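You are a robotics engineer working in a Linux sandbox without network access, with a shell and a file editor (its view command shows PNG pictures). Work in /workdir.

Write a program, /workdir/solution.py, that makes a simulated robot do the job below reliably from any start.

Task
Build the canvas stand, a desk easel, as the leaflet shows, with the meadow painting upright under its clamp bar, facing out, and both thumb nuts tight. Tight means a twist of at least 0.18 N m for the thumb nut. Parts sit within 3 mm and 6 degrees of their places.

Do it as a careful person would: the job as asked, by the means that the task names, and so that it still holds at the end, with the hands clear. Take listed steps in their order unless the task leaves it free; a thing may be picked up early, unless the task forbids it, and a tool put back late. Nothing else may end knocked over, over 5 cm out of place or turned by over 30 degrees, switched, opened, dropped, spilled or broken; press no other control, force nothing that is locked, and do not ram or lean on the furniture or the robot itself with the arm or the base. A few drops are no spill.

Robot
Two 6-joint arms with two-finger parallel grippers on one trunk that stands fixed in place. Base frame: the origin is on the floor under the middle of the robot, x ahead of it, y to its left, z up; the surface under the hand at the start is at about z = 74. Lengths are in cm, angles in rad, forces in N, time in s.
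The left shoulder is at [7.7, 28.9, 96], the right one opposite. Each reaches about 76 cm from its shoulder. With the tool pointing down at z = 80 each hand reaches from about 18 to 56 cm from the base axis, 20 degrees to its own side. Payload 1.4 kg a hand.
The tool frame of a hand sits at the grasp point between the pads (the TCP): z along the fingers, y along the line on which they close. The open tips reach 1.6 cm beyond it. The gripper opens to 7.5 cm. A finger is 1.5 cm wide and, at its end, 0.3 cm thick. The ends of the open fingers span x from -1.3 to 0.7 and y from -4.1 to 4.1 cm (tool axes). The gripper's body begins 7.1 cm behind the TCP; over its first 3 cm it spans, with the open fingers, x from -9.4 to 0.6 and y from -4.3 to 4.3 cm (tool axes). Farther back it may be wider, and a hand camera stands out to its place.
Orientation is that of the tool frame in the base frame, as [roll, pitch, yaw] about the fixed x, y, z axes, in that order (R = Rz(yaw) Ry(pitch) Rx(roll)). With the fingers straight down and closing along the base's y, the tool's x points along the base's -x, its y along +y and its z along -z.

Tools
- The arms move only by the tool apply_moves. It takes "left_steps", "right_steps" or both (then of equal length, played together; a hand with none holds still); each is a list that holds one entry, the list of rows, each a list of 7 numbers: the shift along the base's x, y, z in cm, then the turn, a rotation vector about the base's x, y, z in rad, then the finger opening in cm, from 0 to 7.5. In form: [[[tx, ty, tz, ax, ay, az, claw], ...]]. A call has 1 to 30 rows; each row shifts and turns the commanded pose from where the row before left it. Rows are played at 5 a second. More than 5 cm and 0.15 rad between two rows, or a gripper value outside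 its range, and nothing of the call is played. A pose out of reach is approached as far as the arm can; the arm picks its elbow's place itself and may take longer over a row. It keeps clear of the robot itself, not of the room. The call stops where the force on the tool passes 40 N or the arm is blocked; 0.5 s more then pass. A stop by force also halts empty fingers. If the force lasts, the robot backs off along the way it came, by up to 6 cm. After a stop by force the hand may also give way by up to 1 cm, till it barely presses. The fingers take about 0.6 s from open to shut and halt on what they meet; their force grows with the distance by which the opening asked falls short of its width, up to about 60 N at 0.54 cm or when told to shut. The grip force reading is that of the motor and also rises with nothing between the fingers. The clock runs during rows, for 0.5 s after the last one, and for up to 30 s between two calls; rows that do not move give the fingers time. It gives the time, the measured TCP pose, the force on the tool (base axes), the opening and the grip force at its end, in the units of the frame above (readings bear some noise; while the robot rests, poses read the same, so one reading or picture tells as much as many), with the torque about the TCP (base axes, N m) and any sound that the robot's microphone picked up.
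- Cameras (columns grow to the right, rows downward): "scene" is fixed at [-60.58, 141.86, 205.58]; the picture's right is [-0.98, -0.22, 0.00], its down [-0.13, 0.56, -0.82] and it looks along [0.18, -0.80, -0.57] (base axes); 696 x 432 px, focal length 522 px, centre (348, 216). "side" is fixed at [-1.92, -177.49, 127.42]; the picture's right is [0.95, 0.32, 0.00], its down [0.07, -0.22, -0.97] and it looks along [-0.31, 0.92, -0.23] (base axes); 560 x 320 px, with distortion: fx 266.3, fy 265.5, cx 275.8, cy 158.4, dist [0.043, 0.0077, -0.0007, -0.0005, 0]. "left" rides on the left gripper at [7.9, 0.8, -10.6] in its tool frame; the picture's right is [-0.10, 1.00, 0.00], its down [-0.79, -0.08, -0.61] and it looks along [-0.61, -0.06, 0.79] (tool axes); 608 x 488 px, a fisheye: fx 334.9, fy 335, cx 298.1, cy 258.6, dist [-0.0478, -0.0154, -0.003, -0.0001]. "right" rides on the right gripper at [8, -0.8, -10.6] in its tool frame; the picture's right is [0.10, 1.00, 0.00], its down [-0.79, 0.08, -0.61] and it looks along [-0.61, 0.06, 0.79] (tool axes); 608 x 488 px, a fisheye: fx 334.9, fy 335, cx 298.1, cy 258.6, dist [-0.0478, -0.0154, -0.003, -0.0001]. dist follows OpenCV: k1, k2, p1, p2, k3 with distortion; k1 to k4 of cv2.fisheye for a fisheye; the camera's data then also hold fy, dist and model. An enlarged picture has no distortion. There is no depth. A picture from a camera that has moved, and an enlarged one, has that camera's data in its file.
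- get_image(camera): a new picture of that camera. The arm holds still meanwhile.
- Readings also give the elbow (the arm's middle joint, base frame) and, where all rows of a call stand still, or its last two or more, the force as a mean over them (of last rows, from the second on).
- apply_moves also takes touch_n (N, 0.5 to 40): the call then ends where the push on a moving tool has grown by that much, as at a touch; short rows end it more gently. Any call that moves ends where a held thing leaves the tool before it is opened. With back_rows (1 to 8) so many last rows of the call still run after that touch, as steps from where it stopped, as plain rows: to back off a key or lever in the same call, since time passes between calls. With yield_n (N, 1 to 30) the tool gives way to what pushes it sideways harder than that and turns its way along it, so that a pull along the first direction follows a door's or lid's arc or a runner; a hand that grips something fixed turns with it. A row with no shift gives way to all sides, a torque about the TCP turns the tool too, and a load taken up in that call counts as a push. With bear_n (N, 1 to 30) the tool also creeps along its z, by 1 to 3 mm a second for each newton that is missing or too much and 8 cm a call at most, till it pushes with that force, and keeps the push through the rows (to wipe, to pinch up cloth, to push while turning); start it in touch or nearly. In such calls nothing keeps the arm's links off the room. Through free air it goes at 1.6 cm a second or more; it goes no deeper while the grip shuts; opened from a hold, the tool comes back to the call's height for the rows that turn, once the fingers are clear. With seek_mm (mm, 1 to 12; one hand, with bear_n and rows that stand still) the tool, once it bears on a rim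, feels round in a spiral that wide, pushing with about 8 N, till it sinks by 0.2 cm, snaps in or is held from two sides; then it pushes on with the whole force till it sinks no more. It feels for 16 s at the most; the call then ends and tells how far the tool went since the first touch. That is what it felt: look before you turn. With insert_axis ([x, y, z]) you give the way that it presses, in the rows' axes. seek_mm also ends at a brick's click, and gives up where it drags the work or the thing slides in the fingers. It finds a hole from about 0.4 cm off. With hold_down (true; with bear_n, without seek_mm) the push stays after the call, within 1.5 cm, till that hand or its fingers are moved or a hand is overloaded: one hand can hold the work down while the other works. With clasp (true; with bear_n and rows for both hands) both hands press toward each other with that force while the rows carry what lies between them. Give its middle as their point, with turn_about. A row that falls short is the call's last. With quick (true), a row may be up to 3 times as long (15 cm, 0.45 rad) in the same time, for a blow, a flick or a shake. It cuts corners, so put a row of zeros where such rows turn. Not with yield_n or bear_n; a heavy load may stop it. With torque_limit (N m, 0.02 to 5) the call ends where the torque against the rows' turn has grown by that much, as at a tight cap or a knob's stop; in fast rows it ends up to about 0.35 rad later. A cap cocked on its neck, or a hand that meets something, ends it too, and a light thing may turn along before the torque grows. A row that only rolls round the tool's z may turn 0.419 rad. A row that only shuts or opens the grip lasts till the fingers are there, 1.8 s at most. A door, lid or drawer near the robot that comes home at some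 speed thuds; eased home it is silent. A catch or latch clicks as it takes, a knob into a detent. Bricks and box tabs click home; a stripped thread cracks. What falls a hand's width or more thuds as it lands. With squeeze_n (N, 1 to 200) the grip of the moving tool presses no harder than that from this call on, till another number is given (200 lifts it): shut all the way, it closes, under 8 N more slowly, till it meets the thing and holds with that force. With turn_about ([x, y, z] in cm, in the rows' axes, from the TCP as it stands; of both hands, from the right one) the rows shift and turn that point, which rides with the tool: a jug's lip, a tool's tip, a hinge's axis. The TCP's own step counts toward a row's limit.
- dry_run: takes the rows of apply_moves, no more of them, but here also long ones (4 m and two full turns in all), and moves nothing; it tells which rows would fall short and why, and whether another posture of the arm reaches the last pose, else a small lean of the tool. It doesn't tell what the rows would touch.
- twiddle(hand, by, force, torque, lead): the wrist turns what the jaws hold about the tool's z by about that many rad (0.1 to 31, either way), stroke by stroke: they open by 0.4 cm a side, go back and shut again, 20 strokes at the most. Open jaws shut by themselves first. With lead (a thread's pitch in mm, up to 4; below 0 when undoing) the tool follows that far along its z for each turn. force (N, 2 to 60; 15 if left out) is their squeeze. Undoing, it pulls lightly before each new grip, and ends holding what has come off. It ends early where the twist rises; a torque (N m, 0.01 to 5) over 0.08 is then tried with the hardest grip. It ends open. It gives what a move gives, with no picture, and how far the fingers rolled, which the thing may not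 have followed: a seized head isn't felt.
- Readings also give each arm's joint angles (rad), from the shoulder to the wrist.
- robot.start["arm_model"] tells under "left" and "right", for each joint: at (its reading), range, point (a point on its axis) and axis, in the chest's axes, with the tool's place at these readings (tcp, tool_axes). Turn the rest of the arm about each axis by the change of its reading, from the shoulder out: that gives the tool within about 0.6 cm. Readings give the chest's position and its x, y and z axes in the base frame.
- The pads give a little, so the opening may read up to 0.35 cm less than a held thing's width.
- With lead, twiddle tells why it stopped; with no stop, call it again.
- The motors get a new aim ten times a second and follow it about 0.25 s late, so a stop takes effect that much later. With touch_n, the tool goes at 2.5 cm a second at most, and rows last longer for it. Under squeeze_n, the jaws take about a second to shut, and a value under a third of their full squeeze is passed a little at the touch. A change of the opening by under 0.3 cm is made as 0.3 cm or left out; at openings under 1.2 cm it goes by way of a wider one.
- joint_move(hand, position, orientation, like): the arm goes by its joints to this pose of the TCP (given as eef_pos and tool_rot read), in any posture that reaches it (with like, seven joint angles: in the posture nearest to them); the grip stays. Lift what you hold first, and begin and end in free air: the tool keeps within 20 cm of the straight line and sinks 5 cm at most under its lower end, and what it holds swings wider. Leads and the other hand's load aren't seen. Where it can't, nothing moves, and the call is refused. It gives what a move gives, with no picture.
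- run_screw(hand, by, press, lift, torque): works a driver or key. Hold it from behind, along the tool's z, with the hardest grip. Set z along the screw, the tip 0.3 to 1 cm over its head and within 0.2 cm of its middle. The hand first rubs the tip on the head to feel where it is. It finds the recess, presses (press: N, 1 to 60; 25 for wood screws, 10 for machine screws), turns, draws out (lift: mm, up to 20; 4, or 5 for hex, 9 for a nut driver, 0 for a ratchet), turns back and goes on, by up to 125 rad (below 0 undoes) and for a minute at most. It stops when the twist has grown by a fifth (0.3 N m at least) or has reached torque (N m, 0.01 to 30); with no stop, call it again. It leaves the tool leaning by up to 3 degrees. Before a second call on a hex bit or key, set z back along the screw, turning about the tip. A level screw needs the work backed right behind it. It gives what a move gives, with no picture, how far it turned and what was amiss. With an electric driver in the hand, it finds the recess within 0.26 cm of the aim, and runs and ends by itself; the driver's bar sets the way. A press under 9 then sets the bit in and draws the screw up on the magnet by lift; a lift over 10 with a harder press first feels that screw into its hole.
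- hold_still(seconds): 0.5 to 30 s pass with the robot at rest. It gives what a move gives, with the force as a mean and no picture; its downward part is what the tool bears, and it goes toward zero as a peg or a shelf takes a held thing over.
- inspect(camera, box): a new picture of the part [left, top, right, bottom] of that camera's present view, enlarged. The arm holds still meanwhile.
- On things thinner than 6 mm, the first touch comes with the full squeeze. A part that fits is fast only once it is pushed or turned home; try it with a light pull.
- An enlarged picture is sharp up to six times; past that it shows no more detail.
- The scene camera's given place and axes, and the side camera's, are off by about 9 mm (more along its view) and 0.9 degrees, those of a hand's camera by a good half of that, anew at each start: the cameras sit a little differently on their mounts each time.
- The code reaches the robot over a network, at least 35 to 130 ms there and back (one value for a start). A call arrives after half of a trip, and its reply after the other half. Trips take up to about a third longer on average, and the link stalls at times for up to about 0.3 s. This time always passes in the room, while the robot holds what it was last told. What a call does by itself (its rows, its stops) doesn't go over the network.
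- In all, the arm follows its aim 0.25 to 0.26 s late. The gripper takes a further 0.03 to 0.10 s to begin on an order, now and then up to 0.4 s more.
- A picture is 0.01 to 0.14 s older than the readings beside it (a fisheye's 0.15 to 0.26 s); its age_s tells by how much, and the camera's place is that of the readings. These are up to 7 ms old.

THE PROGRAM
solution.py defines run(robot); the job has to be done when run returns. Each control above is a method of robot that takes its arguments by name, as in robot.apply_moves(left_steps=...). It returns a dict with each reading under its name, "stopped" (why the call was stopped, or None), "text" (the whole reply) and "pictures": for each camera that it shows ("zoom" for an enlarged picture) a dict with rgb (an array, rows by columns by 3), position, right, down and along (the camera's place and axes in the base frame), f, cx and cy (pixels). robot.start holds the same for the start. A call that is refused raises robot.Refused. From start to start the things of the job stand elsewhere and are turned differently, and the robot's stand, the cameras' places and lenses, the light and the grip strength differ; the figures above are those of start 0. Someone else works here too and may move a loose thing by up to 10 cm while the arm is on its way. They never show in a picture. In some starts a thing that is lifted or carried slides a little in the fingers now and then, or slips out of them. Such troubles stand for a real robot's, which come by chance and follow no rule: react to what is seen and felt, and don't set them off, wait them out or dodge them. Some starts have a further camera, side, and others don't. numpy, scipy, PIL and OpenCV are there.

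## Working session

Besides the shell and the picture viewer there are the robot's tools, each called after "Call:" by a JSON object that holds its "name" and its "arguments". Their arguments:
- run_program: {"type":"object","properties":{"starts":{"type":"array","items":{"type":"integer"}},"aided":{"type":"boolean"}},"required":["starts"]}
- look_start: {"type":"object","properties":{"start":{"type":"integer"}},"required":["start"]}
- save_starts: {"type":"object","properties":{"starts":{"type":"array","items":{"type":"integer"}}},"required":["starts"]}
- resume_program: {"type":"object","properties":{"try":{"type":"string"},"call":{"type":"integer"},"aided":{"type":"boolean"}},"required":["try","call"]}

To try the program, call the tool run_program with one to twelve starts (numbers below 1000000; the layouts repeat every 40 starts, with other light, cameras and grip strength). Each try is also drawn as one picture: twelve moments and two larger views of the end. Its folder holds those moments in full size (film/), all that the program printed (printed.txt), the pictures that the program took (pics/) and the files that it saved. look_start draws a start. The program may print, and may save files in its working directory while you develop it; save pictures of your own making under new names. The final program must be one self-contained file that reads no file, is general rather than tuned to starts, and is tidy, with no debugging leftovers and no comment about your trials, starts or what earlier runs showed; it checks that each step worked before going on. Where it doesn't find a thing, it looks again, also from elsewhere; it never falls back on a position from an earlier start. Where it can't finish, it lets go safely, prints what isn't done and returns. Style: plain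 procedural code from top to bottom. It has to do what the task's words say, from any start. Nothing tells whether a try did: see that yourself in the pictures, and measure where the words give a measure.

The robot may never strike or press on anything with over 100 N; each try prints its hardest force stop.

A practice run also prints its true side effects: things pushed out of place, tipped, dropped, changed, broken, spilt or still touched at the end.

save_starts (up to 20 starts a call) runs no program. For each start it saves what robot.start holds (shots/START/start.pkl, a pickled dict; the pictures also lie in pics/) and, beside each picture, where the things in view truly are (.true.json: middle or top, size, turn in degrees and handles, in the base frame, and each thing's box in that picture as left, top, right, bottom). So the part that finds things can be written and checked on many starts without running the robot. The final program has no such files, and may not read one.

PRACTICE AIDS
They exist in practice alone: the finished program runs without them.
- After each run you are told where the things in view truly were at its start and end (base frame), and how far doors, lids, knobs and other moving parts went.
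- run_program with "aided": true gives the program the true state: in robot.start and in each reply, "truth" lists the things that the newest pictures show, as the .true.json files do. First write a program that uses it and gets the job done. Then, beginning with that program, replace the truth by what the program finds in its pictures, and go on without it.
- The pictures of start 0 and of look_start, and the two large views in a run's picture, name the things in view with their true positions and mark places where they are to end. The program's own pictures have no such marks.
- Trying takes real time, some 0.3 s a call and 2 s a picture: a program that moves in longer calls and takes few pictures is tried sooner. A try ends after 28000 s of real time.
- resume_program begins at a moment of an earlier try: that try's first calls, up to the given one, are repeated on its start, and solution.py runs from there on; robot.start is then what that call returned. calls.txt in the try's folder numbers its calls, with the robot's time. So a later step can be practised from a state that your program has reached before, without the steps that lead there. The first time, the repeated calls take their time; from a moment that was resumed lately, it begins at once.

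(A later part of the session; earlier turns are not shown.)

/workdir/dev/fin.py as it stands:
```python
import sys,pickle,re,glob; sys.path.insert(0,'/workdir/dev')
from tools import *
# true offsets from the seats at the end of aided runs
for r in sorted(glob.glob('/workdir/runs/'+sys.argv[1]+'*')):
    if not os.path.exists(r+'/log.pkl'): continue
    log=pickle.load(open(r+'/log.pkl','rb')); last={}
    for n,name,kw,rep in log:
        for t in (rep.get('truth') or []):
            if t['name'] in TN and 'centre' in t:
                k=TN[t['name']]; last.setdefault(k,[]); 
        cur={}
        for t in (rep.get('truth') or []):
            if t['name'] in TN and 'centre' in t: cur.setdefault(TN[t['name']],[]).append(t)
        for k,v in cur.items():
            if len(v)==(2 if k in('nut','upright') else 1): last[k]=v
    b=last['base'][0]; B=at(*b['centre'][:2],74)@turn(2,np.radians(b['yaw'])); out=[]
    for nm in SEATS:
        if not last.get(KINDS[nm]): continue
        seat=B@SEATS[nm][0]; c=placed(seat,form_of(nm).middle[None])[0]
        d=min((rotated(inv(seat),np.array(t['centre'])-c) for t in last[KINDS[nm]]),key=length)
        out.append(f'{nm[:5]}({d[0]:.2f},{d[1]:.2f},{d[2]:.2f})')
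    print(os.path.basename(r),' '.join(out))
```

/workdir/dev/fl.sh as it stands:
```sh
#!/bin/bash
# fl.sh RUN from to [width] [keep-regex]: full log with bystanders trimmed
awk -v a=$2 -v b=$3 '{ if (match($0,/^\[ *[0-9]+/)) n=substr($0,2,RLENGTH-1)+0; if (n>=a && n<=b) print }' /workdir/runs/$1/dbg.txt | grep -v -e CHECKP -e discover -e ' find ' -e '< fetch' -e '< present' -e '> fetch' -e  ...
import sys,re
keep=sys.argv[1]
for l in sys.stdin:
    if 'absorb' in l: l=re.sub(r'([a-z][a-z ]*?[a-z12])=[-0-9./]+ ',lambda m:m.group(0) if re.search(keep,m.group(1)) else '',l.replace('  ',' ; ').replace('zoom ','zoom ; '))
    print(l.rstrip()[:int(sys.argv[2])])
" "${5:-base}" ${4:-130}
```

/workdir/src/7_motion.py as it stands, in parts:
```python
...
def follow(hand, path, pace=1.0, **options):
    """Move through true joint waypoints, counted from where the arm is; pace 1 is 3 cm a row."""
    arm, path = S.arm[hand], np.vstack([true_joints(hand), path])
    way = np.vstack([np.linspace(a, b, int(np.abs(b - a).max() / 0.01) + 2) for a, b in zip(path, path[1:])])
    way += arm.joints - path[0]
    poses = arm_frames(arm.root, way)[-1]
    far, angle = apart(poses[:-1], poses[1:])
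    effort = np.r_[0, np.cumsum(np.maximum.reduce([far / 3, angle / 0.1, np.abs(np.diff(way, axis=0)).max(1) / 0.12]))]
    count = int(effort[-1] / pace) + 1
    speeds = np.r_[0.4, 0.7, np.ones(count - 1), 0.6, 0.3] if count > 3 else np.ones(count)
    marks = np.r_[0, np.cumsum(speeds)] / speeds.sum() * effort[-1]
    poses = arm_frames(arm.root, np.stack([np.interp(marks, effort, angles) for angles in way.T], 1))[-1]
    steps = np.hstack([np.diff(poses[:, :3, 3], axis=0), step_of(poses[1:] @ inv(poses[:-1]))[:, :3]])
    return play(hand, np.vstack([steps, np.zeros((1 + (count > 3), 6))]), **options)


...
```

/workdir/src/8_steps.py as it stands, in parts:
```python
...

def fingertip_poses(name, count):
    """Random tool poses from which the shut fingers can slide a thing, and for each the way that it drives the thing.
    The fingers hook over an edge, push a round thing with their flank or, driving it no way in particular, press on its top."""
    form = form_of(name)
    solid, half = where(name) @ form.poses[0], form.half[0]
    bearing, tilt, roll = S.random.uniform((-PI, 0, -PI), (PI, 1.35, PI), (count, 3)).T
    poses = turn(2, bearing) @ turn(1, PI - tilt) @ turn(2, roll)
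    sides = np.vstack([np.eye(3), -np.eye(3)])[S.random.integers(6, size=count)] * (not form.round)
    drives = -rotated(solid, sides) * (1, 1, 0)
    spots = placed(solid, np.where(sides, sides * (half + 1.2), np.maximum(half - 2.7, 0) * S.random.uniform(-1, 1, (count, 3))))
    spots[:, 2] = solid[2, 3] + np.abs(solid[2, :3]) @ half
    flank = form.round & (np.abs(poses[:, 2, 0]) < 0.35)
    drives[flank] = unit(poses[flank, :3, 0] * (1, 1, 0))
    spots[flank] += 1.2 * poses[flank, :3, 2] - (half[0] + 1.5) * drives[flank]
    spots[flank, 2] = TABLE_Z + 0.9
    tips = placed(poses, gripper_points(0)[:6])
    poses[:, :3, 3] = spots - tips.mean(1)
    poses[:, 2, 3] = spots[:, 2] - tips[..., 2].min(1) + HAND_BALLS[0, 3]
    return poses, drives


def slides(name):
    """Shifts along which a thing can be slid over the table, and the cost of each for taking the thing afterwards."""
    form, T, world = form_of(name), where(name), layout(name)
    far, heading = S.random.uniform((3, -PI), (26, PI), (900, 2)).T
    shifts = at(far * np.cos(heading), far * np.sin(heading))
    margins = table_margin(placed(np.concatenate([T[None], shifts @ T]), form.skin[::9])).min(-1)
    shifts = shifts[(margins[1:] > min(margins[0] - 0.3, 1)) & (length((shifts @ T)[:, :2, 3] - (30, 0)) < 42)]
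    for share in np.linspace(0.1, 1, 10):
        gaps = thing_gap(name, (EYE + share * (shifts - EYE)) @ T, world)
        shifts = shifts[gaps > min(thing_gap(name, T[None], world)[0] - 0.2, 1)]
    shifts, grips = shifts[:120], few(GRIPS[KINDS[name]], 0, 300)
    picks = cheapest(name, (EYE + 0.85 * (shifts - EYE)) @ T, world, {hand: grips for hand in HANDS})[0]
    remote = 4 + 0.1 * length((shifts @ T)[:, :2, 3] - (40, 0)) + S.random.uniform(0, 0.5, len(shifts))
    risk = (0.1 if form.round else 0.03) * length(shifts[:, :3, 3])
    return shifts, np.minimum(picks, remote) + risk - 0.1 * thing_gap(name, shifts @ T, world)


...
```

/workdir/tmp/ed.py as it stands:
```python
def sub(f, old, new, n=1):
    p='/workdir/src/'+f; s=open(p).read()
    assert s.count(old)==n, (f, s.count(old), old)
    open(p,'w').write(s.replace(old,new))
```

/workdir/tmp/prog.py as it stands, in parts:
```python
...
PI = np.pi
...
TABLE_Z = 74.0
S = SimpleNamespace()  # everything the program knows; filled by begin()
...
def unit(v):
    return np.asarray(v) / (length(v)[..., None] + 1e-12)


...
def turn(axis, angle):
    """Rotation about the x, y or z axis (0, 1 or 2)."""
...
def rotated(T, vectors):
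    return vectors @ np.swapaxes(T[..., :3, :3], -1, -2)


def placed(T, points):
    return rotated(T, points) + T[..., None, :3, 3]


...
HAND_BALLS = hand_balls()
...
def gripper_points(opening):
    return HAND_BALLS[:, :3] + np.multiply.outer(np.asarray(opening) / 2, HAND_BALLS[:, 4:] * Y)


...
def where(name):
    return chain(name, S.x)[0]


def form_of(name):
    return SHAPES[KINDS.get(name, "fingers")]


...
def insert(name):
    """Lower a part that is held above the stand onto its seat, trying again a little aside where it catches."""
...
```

```bash
cd /workdir && python3 - <<'EOF'
import sys,re; sys.path.insert(0,'tmp')
from ed import sub
s=open('src/8_steps.py').read()
a=s.index('def fingertip_poses'); b=s.index('def slides')
s=s[:a]+'''def fingertip_poses(name, count):
    """Random tool poses from which the shut fingers can slide a thing, and for each the way that it drives the thing.
    The fingers hook over an edge or, driving it no way in particular, press on its top.  Either would tip a round
    thing over, so that is pushed with their flank."""
    solid, half = where(name) @ form_of(name).poses[0], form_of(name).half[0]
    bearing, tilt, roll = S.random.uniform((-PI, 0, -PI), (PI, 1.35, PI), (count, 3)).T
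    poses = turn(2, bearing) @ turn(1, PI - tilt) @ turn(2, roll)
    if form_of(name).round:
        poses = poses[np.abs(poses[:, 2, 0]) < 0.4]
        drives = unit(poses[:, :3, 0] * (1, 1, 0))
        spots, level = solid[:3, 3] + 1.2 * poses[:, :3, 2] - (half[0] + 1.5) * drives, TABLE_Z + 0.9
    else:
        sides = np.vstack([np.eye(3), -np.eye(3)])[S.random.integers(6, size=count)]
        drives = -rotated(solid, sides) * (1, 1, 0)
        spots = np.where(sides, sides * (half + 1.2), np.maximum(half - 2.7, 0) * S.random.uniform(-1, 1, (count, 3)))
        spots, level = placed(solid, spots), solid[2, 3] + np.abs(solid[2, :3]) @ half
    tips = placed(poses, gripper_points(0)[:6])
    poses[:, :3, 3] = spots - tips.mean(1)
    poses[:, 2, 3] = level - tips[..., 2].min(1) + HAND_BALLS[0, 3]
    return poses, drives


'''+s[b:]
open('src/8_steps.py','w').write(s)
sub('7_motion.py','''    effort = np.r_[0, np.cumsum(np.maximum.reduce([far / 3, angle / 0.1, np.abs(np.diff(way, axis=0)).max(1) / 0.12]))]
''','''    swings = np.abs(np.diff(way, axis=0))
    swings[:, 2] *= np.interp(way[1:, 2], (0.8, 1.4), (3, 1))  # a stretched elbow follows late
    effort = np.r_[0, np.cumsum(np.maximum.reduce([far / 3, angle / 0.1, swings.max(1) / 0.12]))]
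''')
EOF
bash dev/build.sh; bash dev/simall.sh 14 25 35 8 6 16 21 1
```

```text
1 edge 17 site [ 42.5 -10. ] 113 L:ledge:drag[3.13.]t22> R:nut2> L:base> R:base> L:up1^ L:up2^ R:ledge^ R:back^ L:nut1> 52s []
6 edge 31 site [45.5 20. ] 83 L:up1> L:up2> L:base> L:base> L:ledge> L:ledge^ L:pt^^ R:clamp:drag[-22.12.]t65> R:clamp:drag[-12.3.]t50> R:nut1> 53s []
8 edge 28 site [42.5 16. ] 67 L:up1> L:up2> R:base> L:base> L:ledge:drag[-3.-25.]t38> L:ledge:drag[-9.-24.]t28> L:ledge:drag[-3.-15.]t25> L:ledge^ R:pt^ 37s []
14 edge 28 site [ 41. -12.] 104 R:nut2:drag[-3.6.]t51> R:back> L:base> R:base> L:up1^ L:up2^ R:pt~5 L:nut2> 38s []
16 edge 35 site [ 42.5 -14. ] 90 R:back> L:base> L:up2^ L:ledge^ R:pt~1 R:head:drag[-19.3.]t58> R:head:drag[-5.1.]t25> L:nut2> 40s []
21 edge 29 site [ 41. -20.] 104 R:clamp> R:head> R:base> L:back:drag[-10.7.]t54> L:up1^ L:up2^ L:ledge^^ R:pt~1 34s []
25 edge 23 site [ 41. -14.] 104 L:nut2:drag[-3.-5.]t60> R:clamp> L:base> R:base> L:up1^ L:up2^ L:ledge^^ R:pt~3 R:nut2> 44s []
35 edge 27 site [41. 10.] 67 L:up2> L:back> R:base> L:base> L:up1^ L:ledge^ L:back^ R:pt^ R:nut2:drag[-4.4.]t63> R:nut2> 46s []
```

Call:
{"name": "run_program", "arguments": {"starts": [1,2,6,17,25,8,15,35,9,10], "aided": true}}

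```text
start 1: the program ran to its end; ended at 1501 s after 782 calls; force stops 0; side effects: none; picture: runs/032_start1/film.png
truly, at the start (base frame, cm): easel base middle [47.0, -7.3, 77.2], turned -97.0 degrees; easel upright middle [49.0, 10.0, 74.6], turned -100.0 degrees; easel upright middle [44.8, 18.1, 74.6], turned -82.0 degrees; easel ledge middle [21.9, 25.5, 75.0], turned 89.0 degrees; back rail middle [26.4, -19.9, 74.9], turned -22.0 degrees; clamp bar middle [32.0, -29.0, 75.0], turned 0.0 degrees; head rail middle [32.3, -41.3, 74.6], turned 152.0 degrees; poppy meadow painting middle [53.0, -33.2, 81.3], turned -80.0 degrees; small brush cup middle [51.4, 34.1, 76.1], turned -89.0 degrees; thumb nut middle [28.6, 23.5, 74.7], turned -38.0 degrees; thumb nut middle [33.3, -1.6, 74.7], turned 122.0 degrees; canvas rest middle [53.0, -33.2, 75.4], turned -80.0 degrees
truly, at the end (base frame, cm): easel base middle [44.8, -12.0, 77.2], turned 114.0 degrees; easel upright middle [43.2, -19.2, 88.0], turned -66.0 degrees; easel upright middle [38.3, -8.4, 88.0], turned -66.0 degrees; easel ledge middle [43.2, -12.7, 81.5], turned 114.0 degrees; back rail middle [40.4, -14.0, 89.3], turned -66.0 degrees; clamp bar middle [40.5, -13.9, 94.9], turned 114.0 degrees; head rail middle [38.7, -14.7, 97.6], turned 114.0 degrees; poppy meadow painting middle [42.6, -13.0, 88.3], turned 114.0 degrees; small brush cup middle [46.9, -2.8, 78.3], turned 153.0 degrees; thumb nut middle [36.2, -9.4, 98.9], turned 4.0 degrees; thumb nut middle [41.0, -20.2, 98.9], turned -6.0 degrees; canvas rest middle [52.9, -33.3, 75.4], turned -80.0 degrees
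[311] Setback: the back rail left the fingers.
[617] The nut 1 is tightened to about 0.39 N m.
[739] The nut 2 is tightened to about 0.34 N m.
[782] The stand is built.
calls 782 clock 1501.3 real 2241

start 2: the program ran to its end; ended at 1746 s after 898 calls; force stops 0; side effects: none; picture: runs/032_start2/film.png
truly, at the start (base frame, cm): easel base middle [55.3, -7.8, 77.2], turned -90.0 degrees; easel upright middle [52.0, 7.3, 74.6], turned -93.0 degrees; easel upright middle [50.5, 11.8, 74.6], turned -89.0 degrees; easel ledge middle [45.6, 24.6, 75.0], turned -153.0 degrees; back rail middle [51.1, -54.8, 74.9], turned 165.0 degrees; clamp bar middle [55.5, -34.5, 75.0], turned 3.0 degrees; head rail middle [50.4, -28.2, 74.6], turned 3.0 degrees; poppy meadow painting middle [76.7, -26.1, 81.3], turned -90.0 degrees; small brush cup middle [39.6, 36.8, 76.1], turned 67.0 degrees; thumb nut middle [65.8, -22.3, 74.7], turned -160.0 degrees; thumb nut middle [42.1, -18.4, 74.7], turned -167.0 degrees
truly, at the end (base frame, cm): easel base middle [43.6, -12.6, 77.2], turned 96.0 degrees; easel upright middle [38.6, -7.1, 88.0], turned -84.0 degrees; easel upright middle [39.9, -19.0, 88.0], turned -84.0 degrees; easel ledge middle [41.9, -12.8, 81.5], turned 96.0 degrees; back rail middle [38.9, -13.1, 89.3], turned -84.0 degrees; clamp bar middle [39.0, -13.1, 94.9], turned 96.0 degrees; head rail middle [37.0, -13.3, 97.6], turned 96.0 degrees; poppy meadow painting middle [41.3, -12.9, 88.3], turned 96.0 degrees; small brush cup middle [48.5, -4.7, 78.7], turned 22.0 degrees; thumb nut middle [36.2, -7.4, 98.9], turned 39.0 degrees; thumb nut middle [37.5, -19.3, 98.9], turned 170.0 degrees
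[640] The nut 1 is tightened to about 0.36 N m.
[774] The nut 2 is tightened to about 0.32 N m.
[898] The stand is built.
calls 898 clock 1746.3 real 2709

start 6: the program ran to its end; ended at 1316 s after 531 calls; force stops 1, the hardest at 46 N; side effects: none; picture: runs/032_start6/film.png
truly, at the start (base frame, cm): easel base middle [53.6, 3.8, 77.2], turned -109.0 degrees; easel upright middle [50.4, 21.7, 74.6], turned -88.0 degrees; easel upright middle [45.4, 29.0, 74.6], turned -94.0 degrees; easel ledge middle [59.0, 40.7, 75.0], turned 11.0 degrees; back rail middle [37.0, -2.3, 74.9], turned 77.0 degrees; clamp bar middle [76.7, -14.3, 75.0], turned 81.0 degrees; head rail middle [50.9, -30.0, 74.6], turned -86.0 degrees; poppy meadow painting middle [58.2, -23.1, 81.3], turned -80.0 degrees; small brush cup middle [34.5, 52.9, 76.1], turned -111.0 degrees; thumb nut middle [40.8, -21.2, 74.7], turned 49.0 degrees; thumb nut middle [41.5, 34.9, 74.7], turned -176.0 degrees; canvas rest middle [58.2, -23.1, 75.4], turned -80.0 degrees
truly, at the end (base frame, cm): easel base middle [39.8, -35.6, 77.2], turned -106.0 degrees; easel upright middle [45.8, -31.1, 88.0], turned 74.0 degrees; easel upright middle [42.4, -42.6, 88.0], turned 74.0 degrees; easel ledge middle [61.3, 41.8, 75.0], turned 7.0 degrees; back rail middle [20.7, 5.5, 5.5], turned 112.0 degrees; clamp bar middle [76.7, -14.3, 75.0], turned 81.0 degrees; head rail middle [55.1, -31.5, 74.6], turned -77.0 degrees; poppy meadow painting middle [58.2, -23.1, 81.3], turned -80.0 degrees; small brush cup middle [34.5, 52.9, 76.1], turned -111.0 degrees; thumb nut middle [47.0, -46.8, 74.7], turned -117.0 degrees; thumb nut middle [48.5, 40.1, 74.7], turned 107.0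 degrees
[62] Setback: the upright 2 left the fingers.
[240] Setback: the left hand was stopped: stopped in row 19 (left hand): the arm was blocked; the commanded pose is now the measured one.
[268] Setback: the upright 2 left the fingers.
[405] Setback: the upright 2 was not found.
[488] Setback: the upright 2 was not found.
[526] Setback: the upright 2 is out of reach.
[529] Setback: the upright 2 is out of reach.
[529] Setback: the upright 2 is out of reach.
[529] Giving up: there were too many setbacks.
[531] Not done: upright 2, ledge, back rail, painting, clamp bar, head rail, nut 1, nut 2, cup.
calls 531 clock 1315.7 real 2183

start 17: the program ran to its end; ended at 1952 s after 1041 calls; force stops 0; side effects: none; picture: runs/032_start17/film.png
truly, at the start (base frame, cm): easel base middle [62.4, -8.4, 77.2], turned -97.0 degrees; easel upright middle [57.3, 7.6, 74.6], turned -92.0 degrees; easel upright middle [58.5, 12.0, 74.6], turned -90.0 degrees; easel ledge middle [54.6, 21.1, 75.0], turned 22.0 degrees; back rail middle [49.8, -26.2, 74.9], turned 21.0 degrees; clamp bar middle [46.8, -36.5, 75.0], turned 0.0 degrees; head rail middle [52.3, -47.8, 74.6], turned 125.0 degrees; poppy meadow painting middle [74.1, -34.0, 81.3], turned -113.0 degrees; small brush cup middle [52.0, 34.0, 76.1], turned 103.0 degrees; thumb nut middle [42.9, -12.7, 74.7], turned 143.0 degrees; thumb nut middle [42.5, 0.8, 74.7], turned -180.0 degrees
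truly, at the end (base frame, cm): easel base middle [48.0, 25.8, 77.2], turned 88.0 degrees; easel upright middle [43.4, 20.0, 88.0], turned -92.0 degrees; easel upright middle [43.7, 31.9, 88.0], turned -92.0 degrees; easel ledge middle [46.3, 25.8, 81.5], turned 88.0 degrees; back rail middle [43.2, 26.0, 89.3], turned 88.0 degrees; clamp bar middle [43.3, 26.0, 95.2], turned 88.0 degrees; head rail middle [41.3, 26.1, 97.6], turned -92.0 degrees; poppy meadow painting middle [45.7, 25.4, 88.3], turned 87.0 degrees; small brush cup middle [53.9, 33.2, 78.3], turned 42.0 degrees; thumb nut middle [41.4, 32.0, 98.9], turned -173.0 degrees; thumb nut middle [41.0, 20.1, 98.9], turned -136.0 degrees
[265] Setback: the ledge left the fingers.
[378] Setback: the back rail is not where it was.
[386] Setback: the back rail is not where it was.
[394] Setback: the back rail is not where it was.
[496] Setback: the left hand does not get to the painting.
[617] Setback: the clamp bar left the fingers.
[881] The nut 1 is tightened to about 0.36 N m.
[999] The nut 2 is tightened to about 0.35 N m.
[1041] The stand is built.
calls 1041 clock 1951.9 real 2856

start 25: the program ran to its end; ended at 1586 s after 791 calls; force stops 0; side effects: none; picture: runs/032_start25/film.png
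truly, at the start (base frame, cm): easel base middle [47.1, -2.7, 77.2], turned -91.0 degrees; easel upright middle [47.5, 13.8, 74.6], turned -91.0 degrees; easel upright middle [43.8, 18.8, 74.6], turned -85.0 degrees; easel ledge middle [41.7, 31.9, 75.0], turned 27.0 degrees; back rail middle [32.0, -36.8, 74.9], turned -153.0 degrees; clamp bar middle [41.9, -22.0, 75.0], turned 10.0 degrees; head rail middle [26.9, -16.9, 74.6], turned 84.0 degrees; poppy meadow painting middle [61.3, -23.8, 81.3], turned -93.0 degrees; small brush cup middle [36.1, 44.5, 76.1], turned 19.0 degrees; thumb nut middle [32.6, 10.0, 74.7], turned 107.0 degrees; thumb nut middle [69.3, -1.1, 74.7], turned -2.0 degrees; canvas rest middle [61.3, -23.8, 75.4], turned -93.0 degrees
truly, at the end (base frame, cm): easel base middle [40.4, -10.3, 77.2], turned 112.0 degrees; easel upright middle [38.6, -17.5, 88.0], turned -68.0 degrees; easel upright middle [34.0, -6.4, 88.0], turned -68.0 degrees; easel ledge middle [38.8, -10.9, 81.5], turned 112.0 degrees; back rail middle [36.0, -12.1, 89.3], turned 112.0 degrees; clamp bar middle [36.0, -12.1, 94.9], turned 112.0 degrees; head rail middle [34.3, -12.8, 97.6], turned 112.0 degrees; poppy meadow painting middle [38.2, -11.1, 88.3], turned 112.0 degrees; small brush cup middle [42.8, -1.1, 78.3], turned -38.0 degrees; thumb nut middle [36.4, -18.3, 98.9], turned -87.0 degrees; thumb nut middle [31.9, -7.3, 98.9], turned 52.0 degrees
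[94] Setback: the base is not where it was.
[614] The nut 1 is tightened to about 0.31 N m.
[749] The nut 2 is tightened to about 0.33 N m.
[791] The stand is built.
calls 791 clock 1586.3 real 2323

start 8: the program ran to its end; ended at 1430 s after 558 calls; force stops 11, the hardest at 50 N; side effects: none; picture: runs/032_start8/film.png
truly, at the start (base frame, cm): easel base middle [52.0, 4.2, 77.2], turned -155.0 degrees; easel upright middle [48.1, 21.2, 74.6], turned -83.0 degrees; easel upright middle [44.3, 27.8, 74.6], turned -89.0 degrees; easel ledge middle [65.0, 39.6, 75.0], turned 87.0 degrees; back rail middle [38.2, -11.4, 74.9], turned 2.0 degrees; clamp bar middle [40.8, -19.5, 75.0], turned 4.0 degrees; head rail middle [39.1, -31.7, 74.6], turned 41.0 degrees; poppy meadow painting middle [57.8, -25.1, 81.3], turned -100.0 degrees; small brush cup middle [57.1, 41.6, 76.1], turned -93.0 degrees; thumb nut middle [34.8, 2.4, 74.7], turned 146.0 degrees; thumb nut middle [30.9, -3.0, 74.7], turned -163.0 degrees; canvas rest middle [57.8, -25.1, 75.4], turned -100.0 degrees
truly, at the end (base frame, cm): easel base middle [50.9, 49.3, 77.2], turned 108.0 degrees; easel upright middle [48.5, 42.2, 88.0], turned -72.0 degrees; easel upright middle [44.9, 53.5, 88.0], turned -72.0 degrees; easel ledge middle [77.2, 40.3, 75.0], turned 84.0 degrees; back rail middle [38.2, -11.4, 74.9], turned 2.0 degrees; clamp bar middle [40.8, -19.5, 75.0], turned 4.0 degrees; head rail middle [39.1, -31.7, 74.6], turned 41.0 degrees; poppy meadow painting middle [57.8, -25.1, 81.3], turned -100.0 degrees; small brush cup middle [40.1, 49.3, 76.1], turned -57.0 degrees; thumb nut middle [34.8, 2.4, 74.7], turned 146.0 degrees; thumb nut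 middle [30.9, -3.0, 74.7], turned -163.0 degrees
[238] Setback: the upright 2 left the fingers.
[249] Setback: the left hand was stopped: stopped in row 5 (left hand): the force on the tool passed its limit at 49 N (the readings are from after the stop); the commanded pose is now the measured one.
[327] Setback: the base was not found.
[405] Setback: the base was not found.
[483] Setback: the base was not found.
[524] Setback: the upright 2 is not where it was.
[556] Setback: the upright 2 is not where it was.
[556] Giving up: there were too many setbacks.
[558] Not done: upright 2, ledge, back rail, painting, clamp bar, head rail, nut 1, nut 2, cup.
calls 558 clock 1430.2 real 2254

start 15: the program ran to its end; ended at 2144 s after 1071 calls; force stops 0; side effects: none; picture: runs/032_start15/film.png
truly, at the start (base frame, cm): easel base middle [69.0, 0.8, 77.2], turned -178.0 degrees; easel upright middle [55.7, 15.1, 74.6], turned -103.0 degrees; easel upright middle [58.9, 21.7, 74.6], turned -88.0 degrees; easel ledge middle [55.5, 41.9, 75.0], turned 132.0 degrees; back rail middle [50.9, -14.0, 74.9], turned 16.0 degrees; clamp bar middle [52.0, -24.0, 75.0], turned 5.0 degrees; head rail middle [51.7, -41.1, 74.6], turned 112.0 degrees; poppy meadow painting middle [66.8, -20.5, 81.3], turned -77.0 degrees; small brush cup middle [49.1, 27.4, 76.1], turned -129.0 degrees; thumb nut middle [47.1, -2.0, 74.7], turned 38.0 degrees; thumb nut middle [47.0, -7.1, 74.7], turned -71.0 degrees
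truly, at the end (base frame, cm): easel base middle [47.5, -27.2, 77.2], turned 90.0 degrees; easel upright middle [43.1, -33.1, 88.0], turned -90.0 degrees; easel upright middle [43.0, -21.2, 88.0], turned -90.0 degrees; easel ledge middle [45.8, -27.2, 81.5], turned 90.0 degrees; back rail middle [42.7, -27.2, 89.3], turned 90.0 degrees; clamp bar middle [42.8, -27.2, 94.9], turned 90.0 degrees; head rail middle [40.9, -27.3, 97.6], turned 90.0 degrees; poppy meadow painting middle [45.1, -27.2, 88.3], turned 90.0 degrees; small brush cup middle [53.2, -19.6, 78.3], turned -104.0 degrees; thumb nut middle [40.7, -33.2, 98.9], turned -117.0 degrees; thumb nut middle [40.7, -21.2, 98.9], turned 109.0 degrees
[508] Setback: no free way was found for the left hand.
[633] Setback: the nut 1 left the fingers.
[651] Setback: no other grip was found for the nut 1.
[719] Setback: the nut 1 left the fingers.
[735] Setback: no other grip was found for the nut 1.
[735] Setback: no other grip was found for the nut 1.
[901] The nut 1 is tightened to about 0.32 N m.
[1008] The nut 2 is tightened to about 0.36 N m.
[1071] The stand is built.
calls 1071 clock 2144.4 real 2936

start 35: the program ran to its end; ended at 1298 s after 643 calls; force stops 0; side effects: none; picture: runs/032_start35/film.png
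truly, at the start (base frame, cm): easel base middle [49.7, 5.1, 77.2], turned -93.0 degrees; easel upright middle [48.5, 21.9, 74.6], turned -90.0 degrees; easel upright middle [46.2, 25.8, 74.6], turned -92.0 degrees; easel ledge middle [41.0, 38.9, 75.0], turned 27.0 degrees; back rail middle [32.3, 8.3, 74.9], turned 108.0 degrees; clamp bar middle [47.7, -41.8, 75.0], turned -67.0 degrees; head rail middle [38.9, -12.3, 74.6], turned -13.0 degrees; poppy meadow painting middle [54.8, -21.0, 81.3], turned -106.0 degrees; small brush cup middle [37.8, 52.8, 76.1], turned -123.0 degrees; thumb nut middle [31.6, -4.5, 74.7], turned 110.0 degrees; thumb nut middle [72.0, -6.1, 74.7], turned -106.0 degrees; canvas rest middle [54.8, -21.0, 75.4], turned -106.0 degrees; leaflet middle [74.8, 25.6, 87.3], turned -98.0 degrees
truly, at the end (base frame, cm): easel base middle [38.0, -20.9, 77.2], turned 87.0 degrees; easel upright middle [33.3, -26.7, 88.0], turned 87.0 degrees; easel upright middle [33.8, -14.7, 88.0], turned -93.0 degrees; easel ledge middle [36.3, -20.8, 81.5], turned 87.0 degrees; back rail middle [33.2, -20.7, 89.3], turned 87.0 degrees; clamp bar middle [33.3, -20.7, 94.9], turned 87.0 degrees; head rail middle [31.4, -20.6, 97.6], turned 87.0 degrees; poppy meadow painting middle [35.6, -20.7, 88.3], turned 87.0 degrees; small brush cup middle [37.8, 52.8, 76.1], turned -123.0 degrees; thumb nut middle [30.9, -26.6, 98.9], turned 7.0 degrees; thumb nut middle [72.0, -6.1, 74.7], turned -106.0 degrees
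[320] Setback: the painting is not where it was.
[332] Setback: the painting is not where it was.
[641] The nut 1 is tightened to about 0.35 N m.
[641] Setback: the nut 2 is out of reach.
[641] Setback: the nut 2 is out of reach.
[641] Setback: the nut 2 is out of reach.
[641] Setback: the nut 2 is out of reach.
[641] Setback: the nut 2 is out of reach.
[641] Setback: the nut 2 is out of reach.
[641] Setback: the nut 2 is out of reach.
[641] Giving up: there were too many setbacks.
[643] Not done: nut 2, cup.
calls 643 clock 1298.1 real 2063

start 9: the program ran to its end; ended at 1569 s after 796 calls; force stops 0; side effects: none; picture: runs/032_start9/film.png
truly, at the start (base frame, cm): easel base middle [54.9, -4.5, 77.2], turned -179.0 degrees; easel upright middle [51.7, 7.2, 74.6], turned -89.0 degrees; easel upright middle [51.2, 15.5, 74.6], turned -98.0 degrees; easel ledge middle [46.6, 25.0, 75.0], turned 171.0 degrees; back rail middle [37.1, -29.5, 74.9], turned -89.0 degrees; clamp bar middle [56.4, -39.9, 75.0], turned -172.0 degrees; head rail middle [52.9, -26.6, 74.6], turned -129.0 degrees; poppy meadow painting middle [72.1, -36.3, 81.3], turned -99.0 degrees; small brush cup middle [57.9, 34.4, 76.1], turned -39.0 degrees; thumb nut middle [36.7, -10.2, 74.7], turned 36.0 degrees; thumb nut middle [37.7, -3.2, 74.7], turned -128.0 degrees
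truly, at the end (base frame, cm): easel base middle [49.8, -24.2, 77.2], turned 103.0 degrees; easel upright middle [44.1, -19.5, 88.0], turned -77.0 degrees; easel upright middle [46.9, -31.1, 88.0], turned 103.0 degrees; easel ledge middle [48.2, -24.7, 81.5], turned 103.0 degrees; back rail middle [45.2, -25.4, 89.3], turned 103.0 degrees; clamp bar middle [45.2, -25.3, 94.9], turned 103.0 degrees; head rail middle [43.4, -25.7, 97.6], turned -77.0 degrees; poppy meadow painting middle [47.5, -24.7, 88.3], turned 103.0 degrees; small brush cup middle [53.6, -15.6, 78.3], turned -152.0 degrees; thumb nut middle [41.8, -20.0, 98.9], turned 24.0 degrees; thumb nut middle [44.6, -31.6, 98.9], turned -160.0 degrees
[64] Setback: the base left the fingers.
[74] Setback: the base is not where it was.
[157] Setback: the right hand does not get to the upright 2.
[397] Setback: the painting is not where it was.
[404] Setback: the painting is not where it was.
[653] The nut 1 is tightened to about 0.33 N m.
[751] The nut 2 is tightened to about 0.36 N m.
[796] The stand is built.
calls 796 clock 1569.0 real 2370

start 10: the program ran to its end; ended at 1359 s after 719 calls; force stops 0; side effects: none; picture: runs/032_start10/film.png
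truly, at the start (base frame, cm): easel base middle [59.5, -5.1, 77.2], turned -74.0 degrees; easel upright middle [47.8, 12.5, 74.6], turned -91.0 degrees; easel upright middle [53.5, 17.0, 74.6], turned -90.0 degrees; easel ledge middle [47.0, 23.0, 75.0], turned 178.0 degrees; back rail middle [47.0, -21.0, 74.9], turned 0.0 degrees; clamp bar middle [47.7, -26.8, 75.0], turned -2.0 degrees; head rail middle [54.3, -39.1, 74.6], turned 12.0 degrees; poppy meadow painting middle [70.8, -32.3, 81.3], turned -92.0 degrees; small brush cup middle [51.9, 37.1, 76.1], turned -48.0 degrees; thumb nut middle [36.2, 2.9, 74.7], turned -52.0 degrees; thumb nut middle [40.1, -10.0, 74.7], turned 81.0 degrees
truly, at the end (base frame, cm): easel base middle [45.5, -23.6, 77.2], turned 104.0 degrees; easel upright middle [42.6, -30.5, 88.0], turned 104.0 degrees; easel upright middle [39.7, -18.9, 88.0], turned -76.0 degrees; easel ledge middle [43.8, -24.0, 81.5], turned 104.0 degrees; back rail middle [40.8, -24.8, 89.3], turned 104.0 degrees; clamp bar middle [40.9, -24.8, 94.9], turned 104.0 degrees; head rail middle [39.1, -25.2, 97.6], turned -76.0 degrees; poppy meadow painting middle [43.2, -24.3, 88.3], turned 104.0 degrees; small brush cup middle [49.2, -15.0, 78.3], turned -170.0 degrees; thumb nut middle [37.4, -19.5, 98.9], turned 137.0 degrees; thumb nut middle [40.3, -31.0, 98.9], turned -121.0 degrees
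[574] The nut 1 is tightened to about 0.33 N m.
[676] The nut 2 is tightened to about 0.35 N m.
[719] The stand is built.
calls 719 clock 1358.8 real 2065
```

```bash
cd /workdir; python3 dev/fin.py 032
```

```text
032_start1 uprig(0.07,0.31,0.14) uprig(-0.07,0.39,0.15) ledge(0.01,0.14,0.07) back (-0.04,0.15,0.04) paint(-0.02,0.46,0.03) clamp(0.01,0.07,-0.00) head (0.01,0.24,0.14) nut 1(0.05,0.11,0.14) nut 2(-0.13,0.10,0.14) cup(0.05,0.02,0.05)
032_start10 uprig(0.01,0.40,0.15) uprig(-0.04,0.41,0.16) ledge(0.02,0.14,0.07) back (-0.03,0.17,0.05) paint(-0.12,0.45,0.03) clamp(-0.05,0.12,0.01) head (-0.00,0.17,0.13) nut 1(0.08,0.13,0.15) nut 2(-0.06,0.17,0.16) cup(-0.05,0.01,0.05)
032_start15 uprig(0.10,0.32,0.14) uprig(-0.00,0.42,0.16) ledge(-0.00,0.09,0.07) back (-0.00,0.12,0.04) paint(-0.00,0.45,0.02) clamp(-0.00,0.07,-0.00) head (-0.10,0.17,0.13) nut 1(-0.00,0.10,0.14) nut 2(-0.00,0.10,0.14) cup(0.10,-0.02,0.05)
032_start17 uprig(0.04,0.31,0.14) uprig(-0.05,0.43,0.16) ledge(-0.06,0.09,0.07) back (0.03,0.12,0.04) paint(-0.48,0.33,0.00) clamp(0.04,0.01,0.29) head (0.07,0.28,0.15) nut 1(0.06,0.10,0.14) nut 2(-0.03,0.11,0.15) cup(0.10,0.04,0.05)
032_start2 uprig(0.02,0.27,0.13) uprig(-0.01,0.32,0.14) ledge(-0.02,0.10,0.07) back (-0.01,0.05,0.02) paint(-0.06,0.37,0.01) clamp(-0.02,-0.00,-0.02) head (-0.01,0.21,0.14) nut 1(-0.03,0.07,0.14) nut 2(-0.05,0.12,0.15) cup(-0.16,-0.02,0.45)
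032_start25 uprig(-0.00,0.29,0.13) uprig(0.01,0.39,0.15) ledge(0.04,0.10,0.07) back (-0.02,0.08,0.03) paint(0.08,0.39,0.01) clamp(-0.02,0.12,0.01) head (-0.03,0.16,0.13) nut 1(0.08,0.01,0.12) nut 2(-0.03,0.06,0.13) cup(0.13,0.01,0.05)
032_start35 uprig(-0.04,0.31,0.14) uprig(-0.03,0.44,0.16) ledge(0.01,0.09,0.07) back (-0.05,0.12,0.04) paint(0.07,0.46,0.03) clamp(-0.05,0.07,-0.00) head (-0.05,0.18,0.13) nut 1(-0.06,0.09,0.14) nut 2(-12.06,0.09,0.14) cup(66.09,9.74,-2.15)
032_start6 uprig(0.02,0.44,0.16) uprig(0.01,0.35,0.14) ledge(-80.33,-1.11,-6.75) back (-34.24,-16.36,-89.07) paint(-17.09,13.33,-4.81) clamp(-30.65,28.53,-14.35) head (-8.16,11.74,-20.94) nut 1(14.78,8.23,-22.88) nut 2(2.78,8.23,-22.88) cup(-91.11,-23.81,-2.15)
032_start8 uprig(-0.01,0.40,0.15) uprig(-0.15,0.33,0.14) ledge(-16.69,-22.35,-10.49) back (-53.80,28.56,-8.69) paint(-72.89,15.48,-4.43) clamp(-62.31,29.77,-14.09) head (-73.39,33.93,-16.27) nut 1(-33.63,27.60,-18.80) nut 2(-45.63,27.60,-18.80) cup(-4.16,15.95,-2.15)
032_start9 uprig(-0.07,0.30,0.14) uprig(-0.14,0.41,0.16) ledge(-0.13,0.06,0.06) back (-0.13,0.07,0.03) paint(0.03,0.40,0.02) clamp(-0.04,0.10,0.00) head (-0.02,0.15,0.12) nut 1(-0.04,0.03,0.13) nut 2(-0.11,0.15,0.15) cup(0.02,0.04,0.05)
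```

```bash
cd /workdir; grep -E "PRINT|CHECKPOINT (present|mount)" runs/032_start8/dbg.txt | cut -c1-110 | head -20; bash dev/fl.sh 032_start8 195 252 170 'base|upright'
```

```text
[ 108  229.6] CHECKPOINT mount upright 1 leaflet:(-1.7,0.4,-0.2) base:(0.1,0.6,0.0) painting:(-0.1,0.2,-0.0) l
[ 108  229.6] CHECKPOINT present upright 1 leaflet:(-1.7,0.4,-0.2) base:(0.1,0.6,0.0) painting:(-0.1,0.2,-0.0)
[ 173  315.3] CHECKPOINT mount upright 2 base:(0.1,0.6,0.2) painting:(-0.1,0.2,0.0) rest:(-0.2,-0.1,-0.0) ledg
[ 173  315.3] CHECKPOINT present upright 2 base:(0.1,0.6,0.2) painting:(-0.1,0.2,0.0) rest:(-0.2,-0.1,-0.0) le
[ 238  416.0] PRINT Setback: the upright 2 left the fingers.
[ 238  416.0] CHECKPOINT mount upright 2 leaflet:(-1.9,0.3,-0.2) base:(-5.9,-8.6,0.2) painting:(-0.1,0.2,-0.0)
[ 238  416.0] CHECKPOINT present upright 2 leaflet:(-1.9,0.3,-0.2) base:(-5.9,-8.6,0.2) painting:(-0.1,0.2,-0.
[ 249  452.0] PRINT Setback: the left hand was stopped: stopped in row 5 (left hand): the force on the tool pa
[ 327  703.5] PRINT Setback: the base was not found.
[ 405  943.1] PRINT Setback: the base was not found.
[ 483 1203.4] PRINT Setback: the base was not found.
[ 507 1284.5] CHECKPOINT mount upright 2 base:(0.5,0.5,0.1) painting:(-0.1,0.2,-0.0) rest:(-0.2,-0.0,-0.0) cla
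[ 507 1284.5] CHECKPOINT present upright 2 base:(0.5,0.5,0.1) painting:(-0.1,0.2,-0.0) rest:(-0.2,-0.0,-0.0) c
[ 524 1325.3] PRINT Setback: the upright 2 is not where it was.
[ 530 1347.9] CHECKPOINT mount upright 2 base:(0.4,0.6,-0.0) painting:(-0.1,0.2,-0.0) rest:(-0.2,-0.0,-0.0) cl
[ 530 1347.9] CHECKPOINT present upright 2 base:(0.4,0.6,-0.0) painting:(-0.1,0.2,-0.0) rest:(-0.2,-0.0,-0.0) 
[ 556 1424.2] PRINT Setback: the upright 2 is not where it was.
[ 556 1424.2] PRINT Giving up: there were too many setbacks.
[ 558 1430.2] PRINT Not done: upright 2, ledge, back rail, painting, clamp bar, head rail, nut 1, nut 2, cup.
[ 195 ; 355.2] absorb left ; upright 1=0.88/0.06 upright 2=0.87/0.00 0.7s
[ 195  355.2]    line_up [-0.1   0.15  4.71]
[ 196  357.5]    line_up [0.05 0.01 4.36]
[ 197  358.5]    line_up [-0.02 -0.02  4.26]
[ 198  359.4]    line_up [-0.05  0.07  4.02]
[ 199  360.6]    sink 3.62 lag 0.02 push 0.0 [ 0.01 -0.03  3.65] [-0.6, -0.8, 0.2]
[ 200  361.8]    sink 3.22 lag 0.05 push 3.0 [-0.12  0.03  3.27] [-2.1, 1.1, 2.8]
[ 201  363.0]    sink 2.82 lag 0.16 push 0.5 [-0.05 -0.09  2.98] [-0.2, 0.4, 0.7]
[ 202  365.4]    sink 0.35 lag 1.42 push 9.2 [ 0.04 -2.02  1.77] [-6.3, 1.4, 8.4]
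[ 204 ; 366.4] absorb right ; base=0.47/0.19 upright 1=0.10/0.20 upright 2=0.87/1.01 2.2s
[ 205 ; 366.4] absorb left ; upright 1=0.76/0.09 upright 2=0.90/0.05 0.8s
[ 205  366.4]    after sink [-0.05 -0.05  2.17]
[ 206  369.7]   glide left calls 1 err [-0.13  0.16 -0.35] [-0.17  0.82 -0.21] F [2.6, -1.1, 0.2]
[ 207  372.3]    sink 0.35 lag 0.99 push 6.9 [ 0.09 -1.11  1.34] [-5.4, 2.3, 5.7]
[ 209 ; 373.2] absorb right ; base=0.70/0.13 upright 1=0.89/0.17 upright 2=0.82/0.39 1.1s
[ 210 ; 373.2] absorb left ; upright 1=0.86/0.08 upright 2=0.83/0.01 0.2s
[ 210  373.2]    after sink [0.14 0.03 1.34]
[ 211  375.7]   glide left calls 1 err [ 0.02  0.03 -0.21] [-0.38  0.45  0.27] F [0.9, -0.3, -1.6]
[ 212  378.3]    sink 0.35 lag 0.91 push 6.7 [ 0.09 -0.93  1.26] [-3.9, 1.8, 4.3]
[ 214 ; 379.2] absorb right ; base=0.72/0.08 upright 1=0.89/0.12 upright 2=0.89/0.33 2.1s
[ 215 ; 379.2] absorb left ; upright 1=0.87/0.08 upright 2=0.84/0.02 0.5s
[ 215  379.2]    after sink [0.1  0.03 1.3 ]
[ 216  381.6]   glide left calls 1 err [-0.12  0.1  -0.33] [-0.14  0.74  0.12] F [-1.0, 0.8, 1.5]
[ 217  384.4]    sink 0.35 lag 0.81 push 3.5 [ 0.03 -0.8   1.16] [-4.4, 2.8, 4.4]
[ 219 ; 385.3] absorb right ; base=0.68/0.04 upright 1=0.88/0.06 upright 2=0.84/0.28 3.2s
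[ 220 ; 385.3] absorb left ; upright 1=0.88/0.10 upright 2=0.84/0.03 0.4s
[ 220  385.3]    after sink [0.07 0.04 1.18]
[ 221  387.8]   glide left calls 1 err [ 0.05 -0.   -0.16] [-0.05  0.08  0.37] F [-0.4, -0.2, -1.4]
[ 222  390.4]    sink 0.35 lag 0.76 push 5.5 [ 0.03 -0.83  1.11] [-3.8, 1.6, 3.5]
[ 224 ; 391.4] absorb right ; base=0.73/0.10 upright 1=0.84/0.14 upright 2=0.88/0.33 2.2s
[ 225 ; 391.4] absorb left ; upright 1=0.91/0.12 upright 2=0.82/0.03 0.5s
[ 225  391.4]    after sink [0.04 0.02 1.22]
[ 226  393.9]   glide left calls 1 err [ 0.02  0.02 -0.27] [-0.    0.62  0.22] F [2.0, 0.3, -0.6]
[ 227  396.8]    sink 0.35 lag 0.75 push 5.6 [ 0.05 -0.8   1.1 ] [-3.4, 1.9, 4.1]
[ 229 ; 397.8] absorb right ; base=0.71/0.13 upright 1=0.86/0.18 upright 2=0.87/0.18 1.5s
[ 230 ; 397.8] absorb left ; upright 1=0.89/0.13 upright 2=0.82/0.05 0.2s
[ 230  397.8]    after sink [0.04 0.04 1.21]
[ 231  400.1]   glide left calls 1 err [-0.01 -0.12 -0.2 ] [0.1  0.47 0.27] F [0.0, 1.2, -1.7]
[ 232  403.1]    sink 0.35 lag 0.8 push 4.5 [-0.08 -0.58  1.15] [-3.4, 1.3, 2.3]
[ 234 ; 404.1] absorb right ; base=0.70/0.03 upright 1=0.84/0.14 upright 2=0.82/0.19 2.0s
[ 235 ; 404.1] absorb left ; upright 1=0.91/0.11 upright 2=0.89/0.04 0.2s
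[ 235  404.1]    after sink [-0.    0.03  1.15]
[ 236  409.6]   glide left calls 1 err [-0.63  0.03 -2.84] [ 0.12  6.15 -1.89] F [0.4, -0.8, -8.0]
[ 236  409.6] > put_down upright 2
[ 237  415.0] STOPPED apply_moves stopped in row 11 (left hand): the held thing left the tool; the commanded pose is now the measured one
[ 238  416.0] < put_down upright 2 TROUBLE the upright 2 left the fingers
[ 238  416.0] < mount upright 2 TROUBLE the upright 2 left the fingers
[ 238  416.0] PRINT Setback: the upright 2 left the fingers.
[ 238  416.0] > mount upright 2
[ 238  416.0] > view
[ 239  417.2]   claw left 7.50 -> 7.5 0.1
[ 241 ; 421.0] absorb left ; base=0.07/0.15 1.3s
[ 241  421.0] < view   13.0s
[ 241  421.0] > view 20.730166750943994
[ 242  427.0]   claw left 7.50 -> 7.52 0.8
[ 243  428.6] STOPPED apply_moves stopped in row 5 (left hand): the force on the tool passed its limit at 46 N (the readings are from after the stop); the commanded pose 
[ 244 ; 428.6] absorb left ; base=0.07/0.00 upright 2=0.23/0.00 1.0s
[ 244  428.6] < view 20.730166750943994  16.1s
[ 244  428.6] > view 20.730166750943994
[ 245  434.8]   claw left 7.50 -> 7.5 0.0
[ 246  438.2] STOPPED apply_moves stopped in row 9 (left hand): the force on the tool passed its limit at 48 N (the readings are from after the stop); the commanded pose 
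[ 247 ; 438.2] absorb left ; base=0.11/0.15 upright 1=0.02/0.13 upright 2=0.11/0.14 0.8s
[ 247  438.2] < view 20.730166750943994  15.3s
[ 247  438.2] > take left upright 2
[ 248  450.5]   claw left 3.00 -> 5.69 54.9
[ 249  452.0] STOPPED apply_moves stopped in row 5 (left hand): the force on the tool passed its limit at 49 N (the readings are from after the stop); the commanded pose 
[ 249  452.0] < take left upright 2 TROUBLE the left hand was stopped: stopped in row 5 (left hand): the force on the tool passed its limit at 49 N (the readings are from
[ 249  452.0] < mount upright 2 TROUBLE the left hand was stopped: stopped in row 5 (left hand): the force on the tool passed its limit at 49 N (the readings are from aft
[ 249  452.0] PRINT Setback: the left hand was stopped: stopped in row 5 (left hand): the force on the tool passed its limit at 49 N (the readings are from after the stop
[ 249  452.0] > view 22.078041293253435
[ 250  453.0]   claw left 7.50 -> 7.5 0.1
[ 252 ; 456.4] absorb left ; base=0.07/0.23 upright 1=0.01/0.21 upright 2=0.00/0.24 3.3s
[ 252  456.4] < view 22.078041293253435  19.1s
[ 252  456.4] > view 22.078041293253435
```

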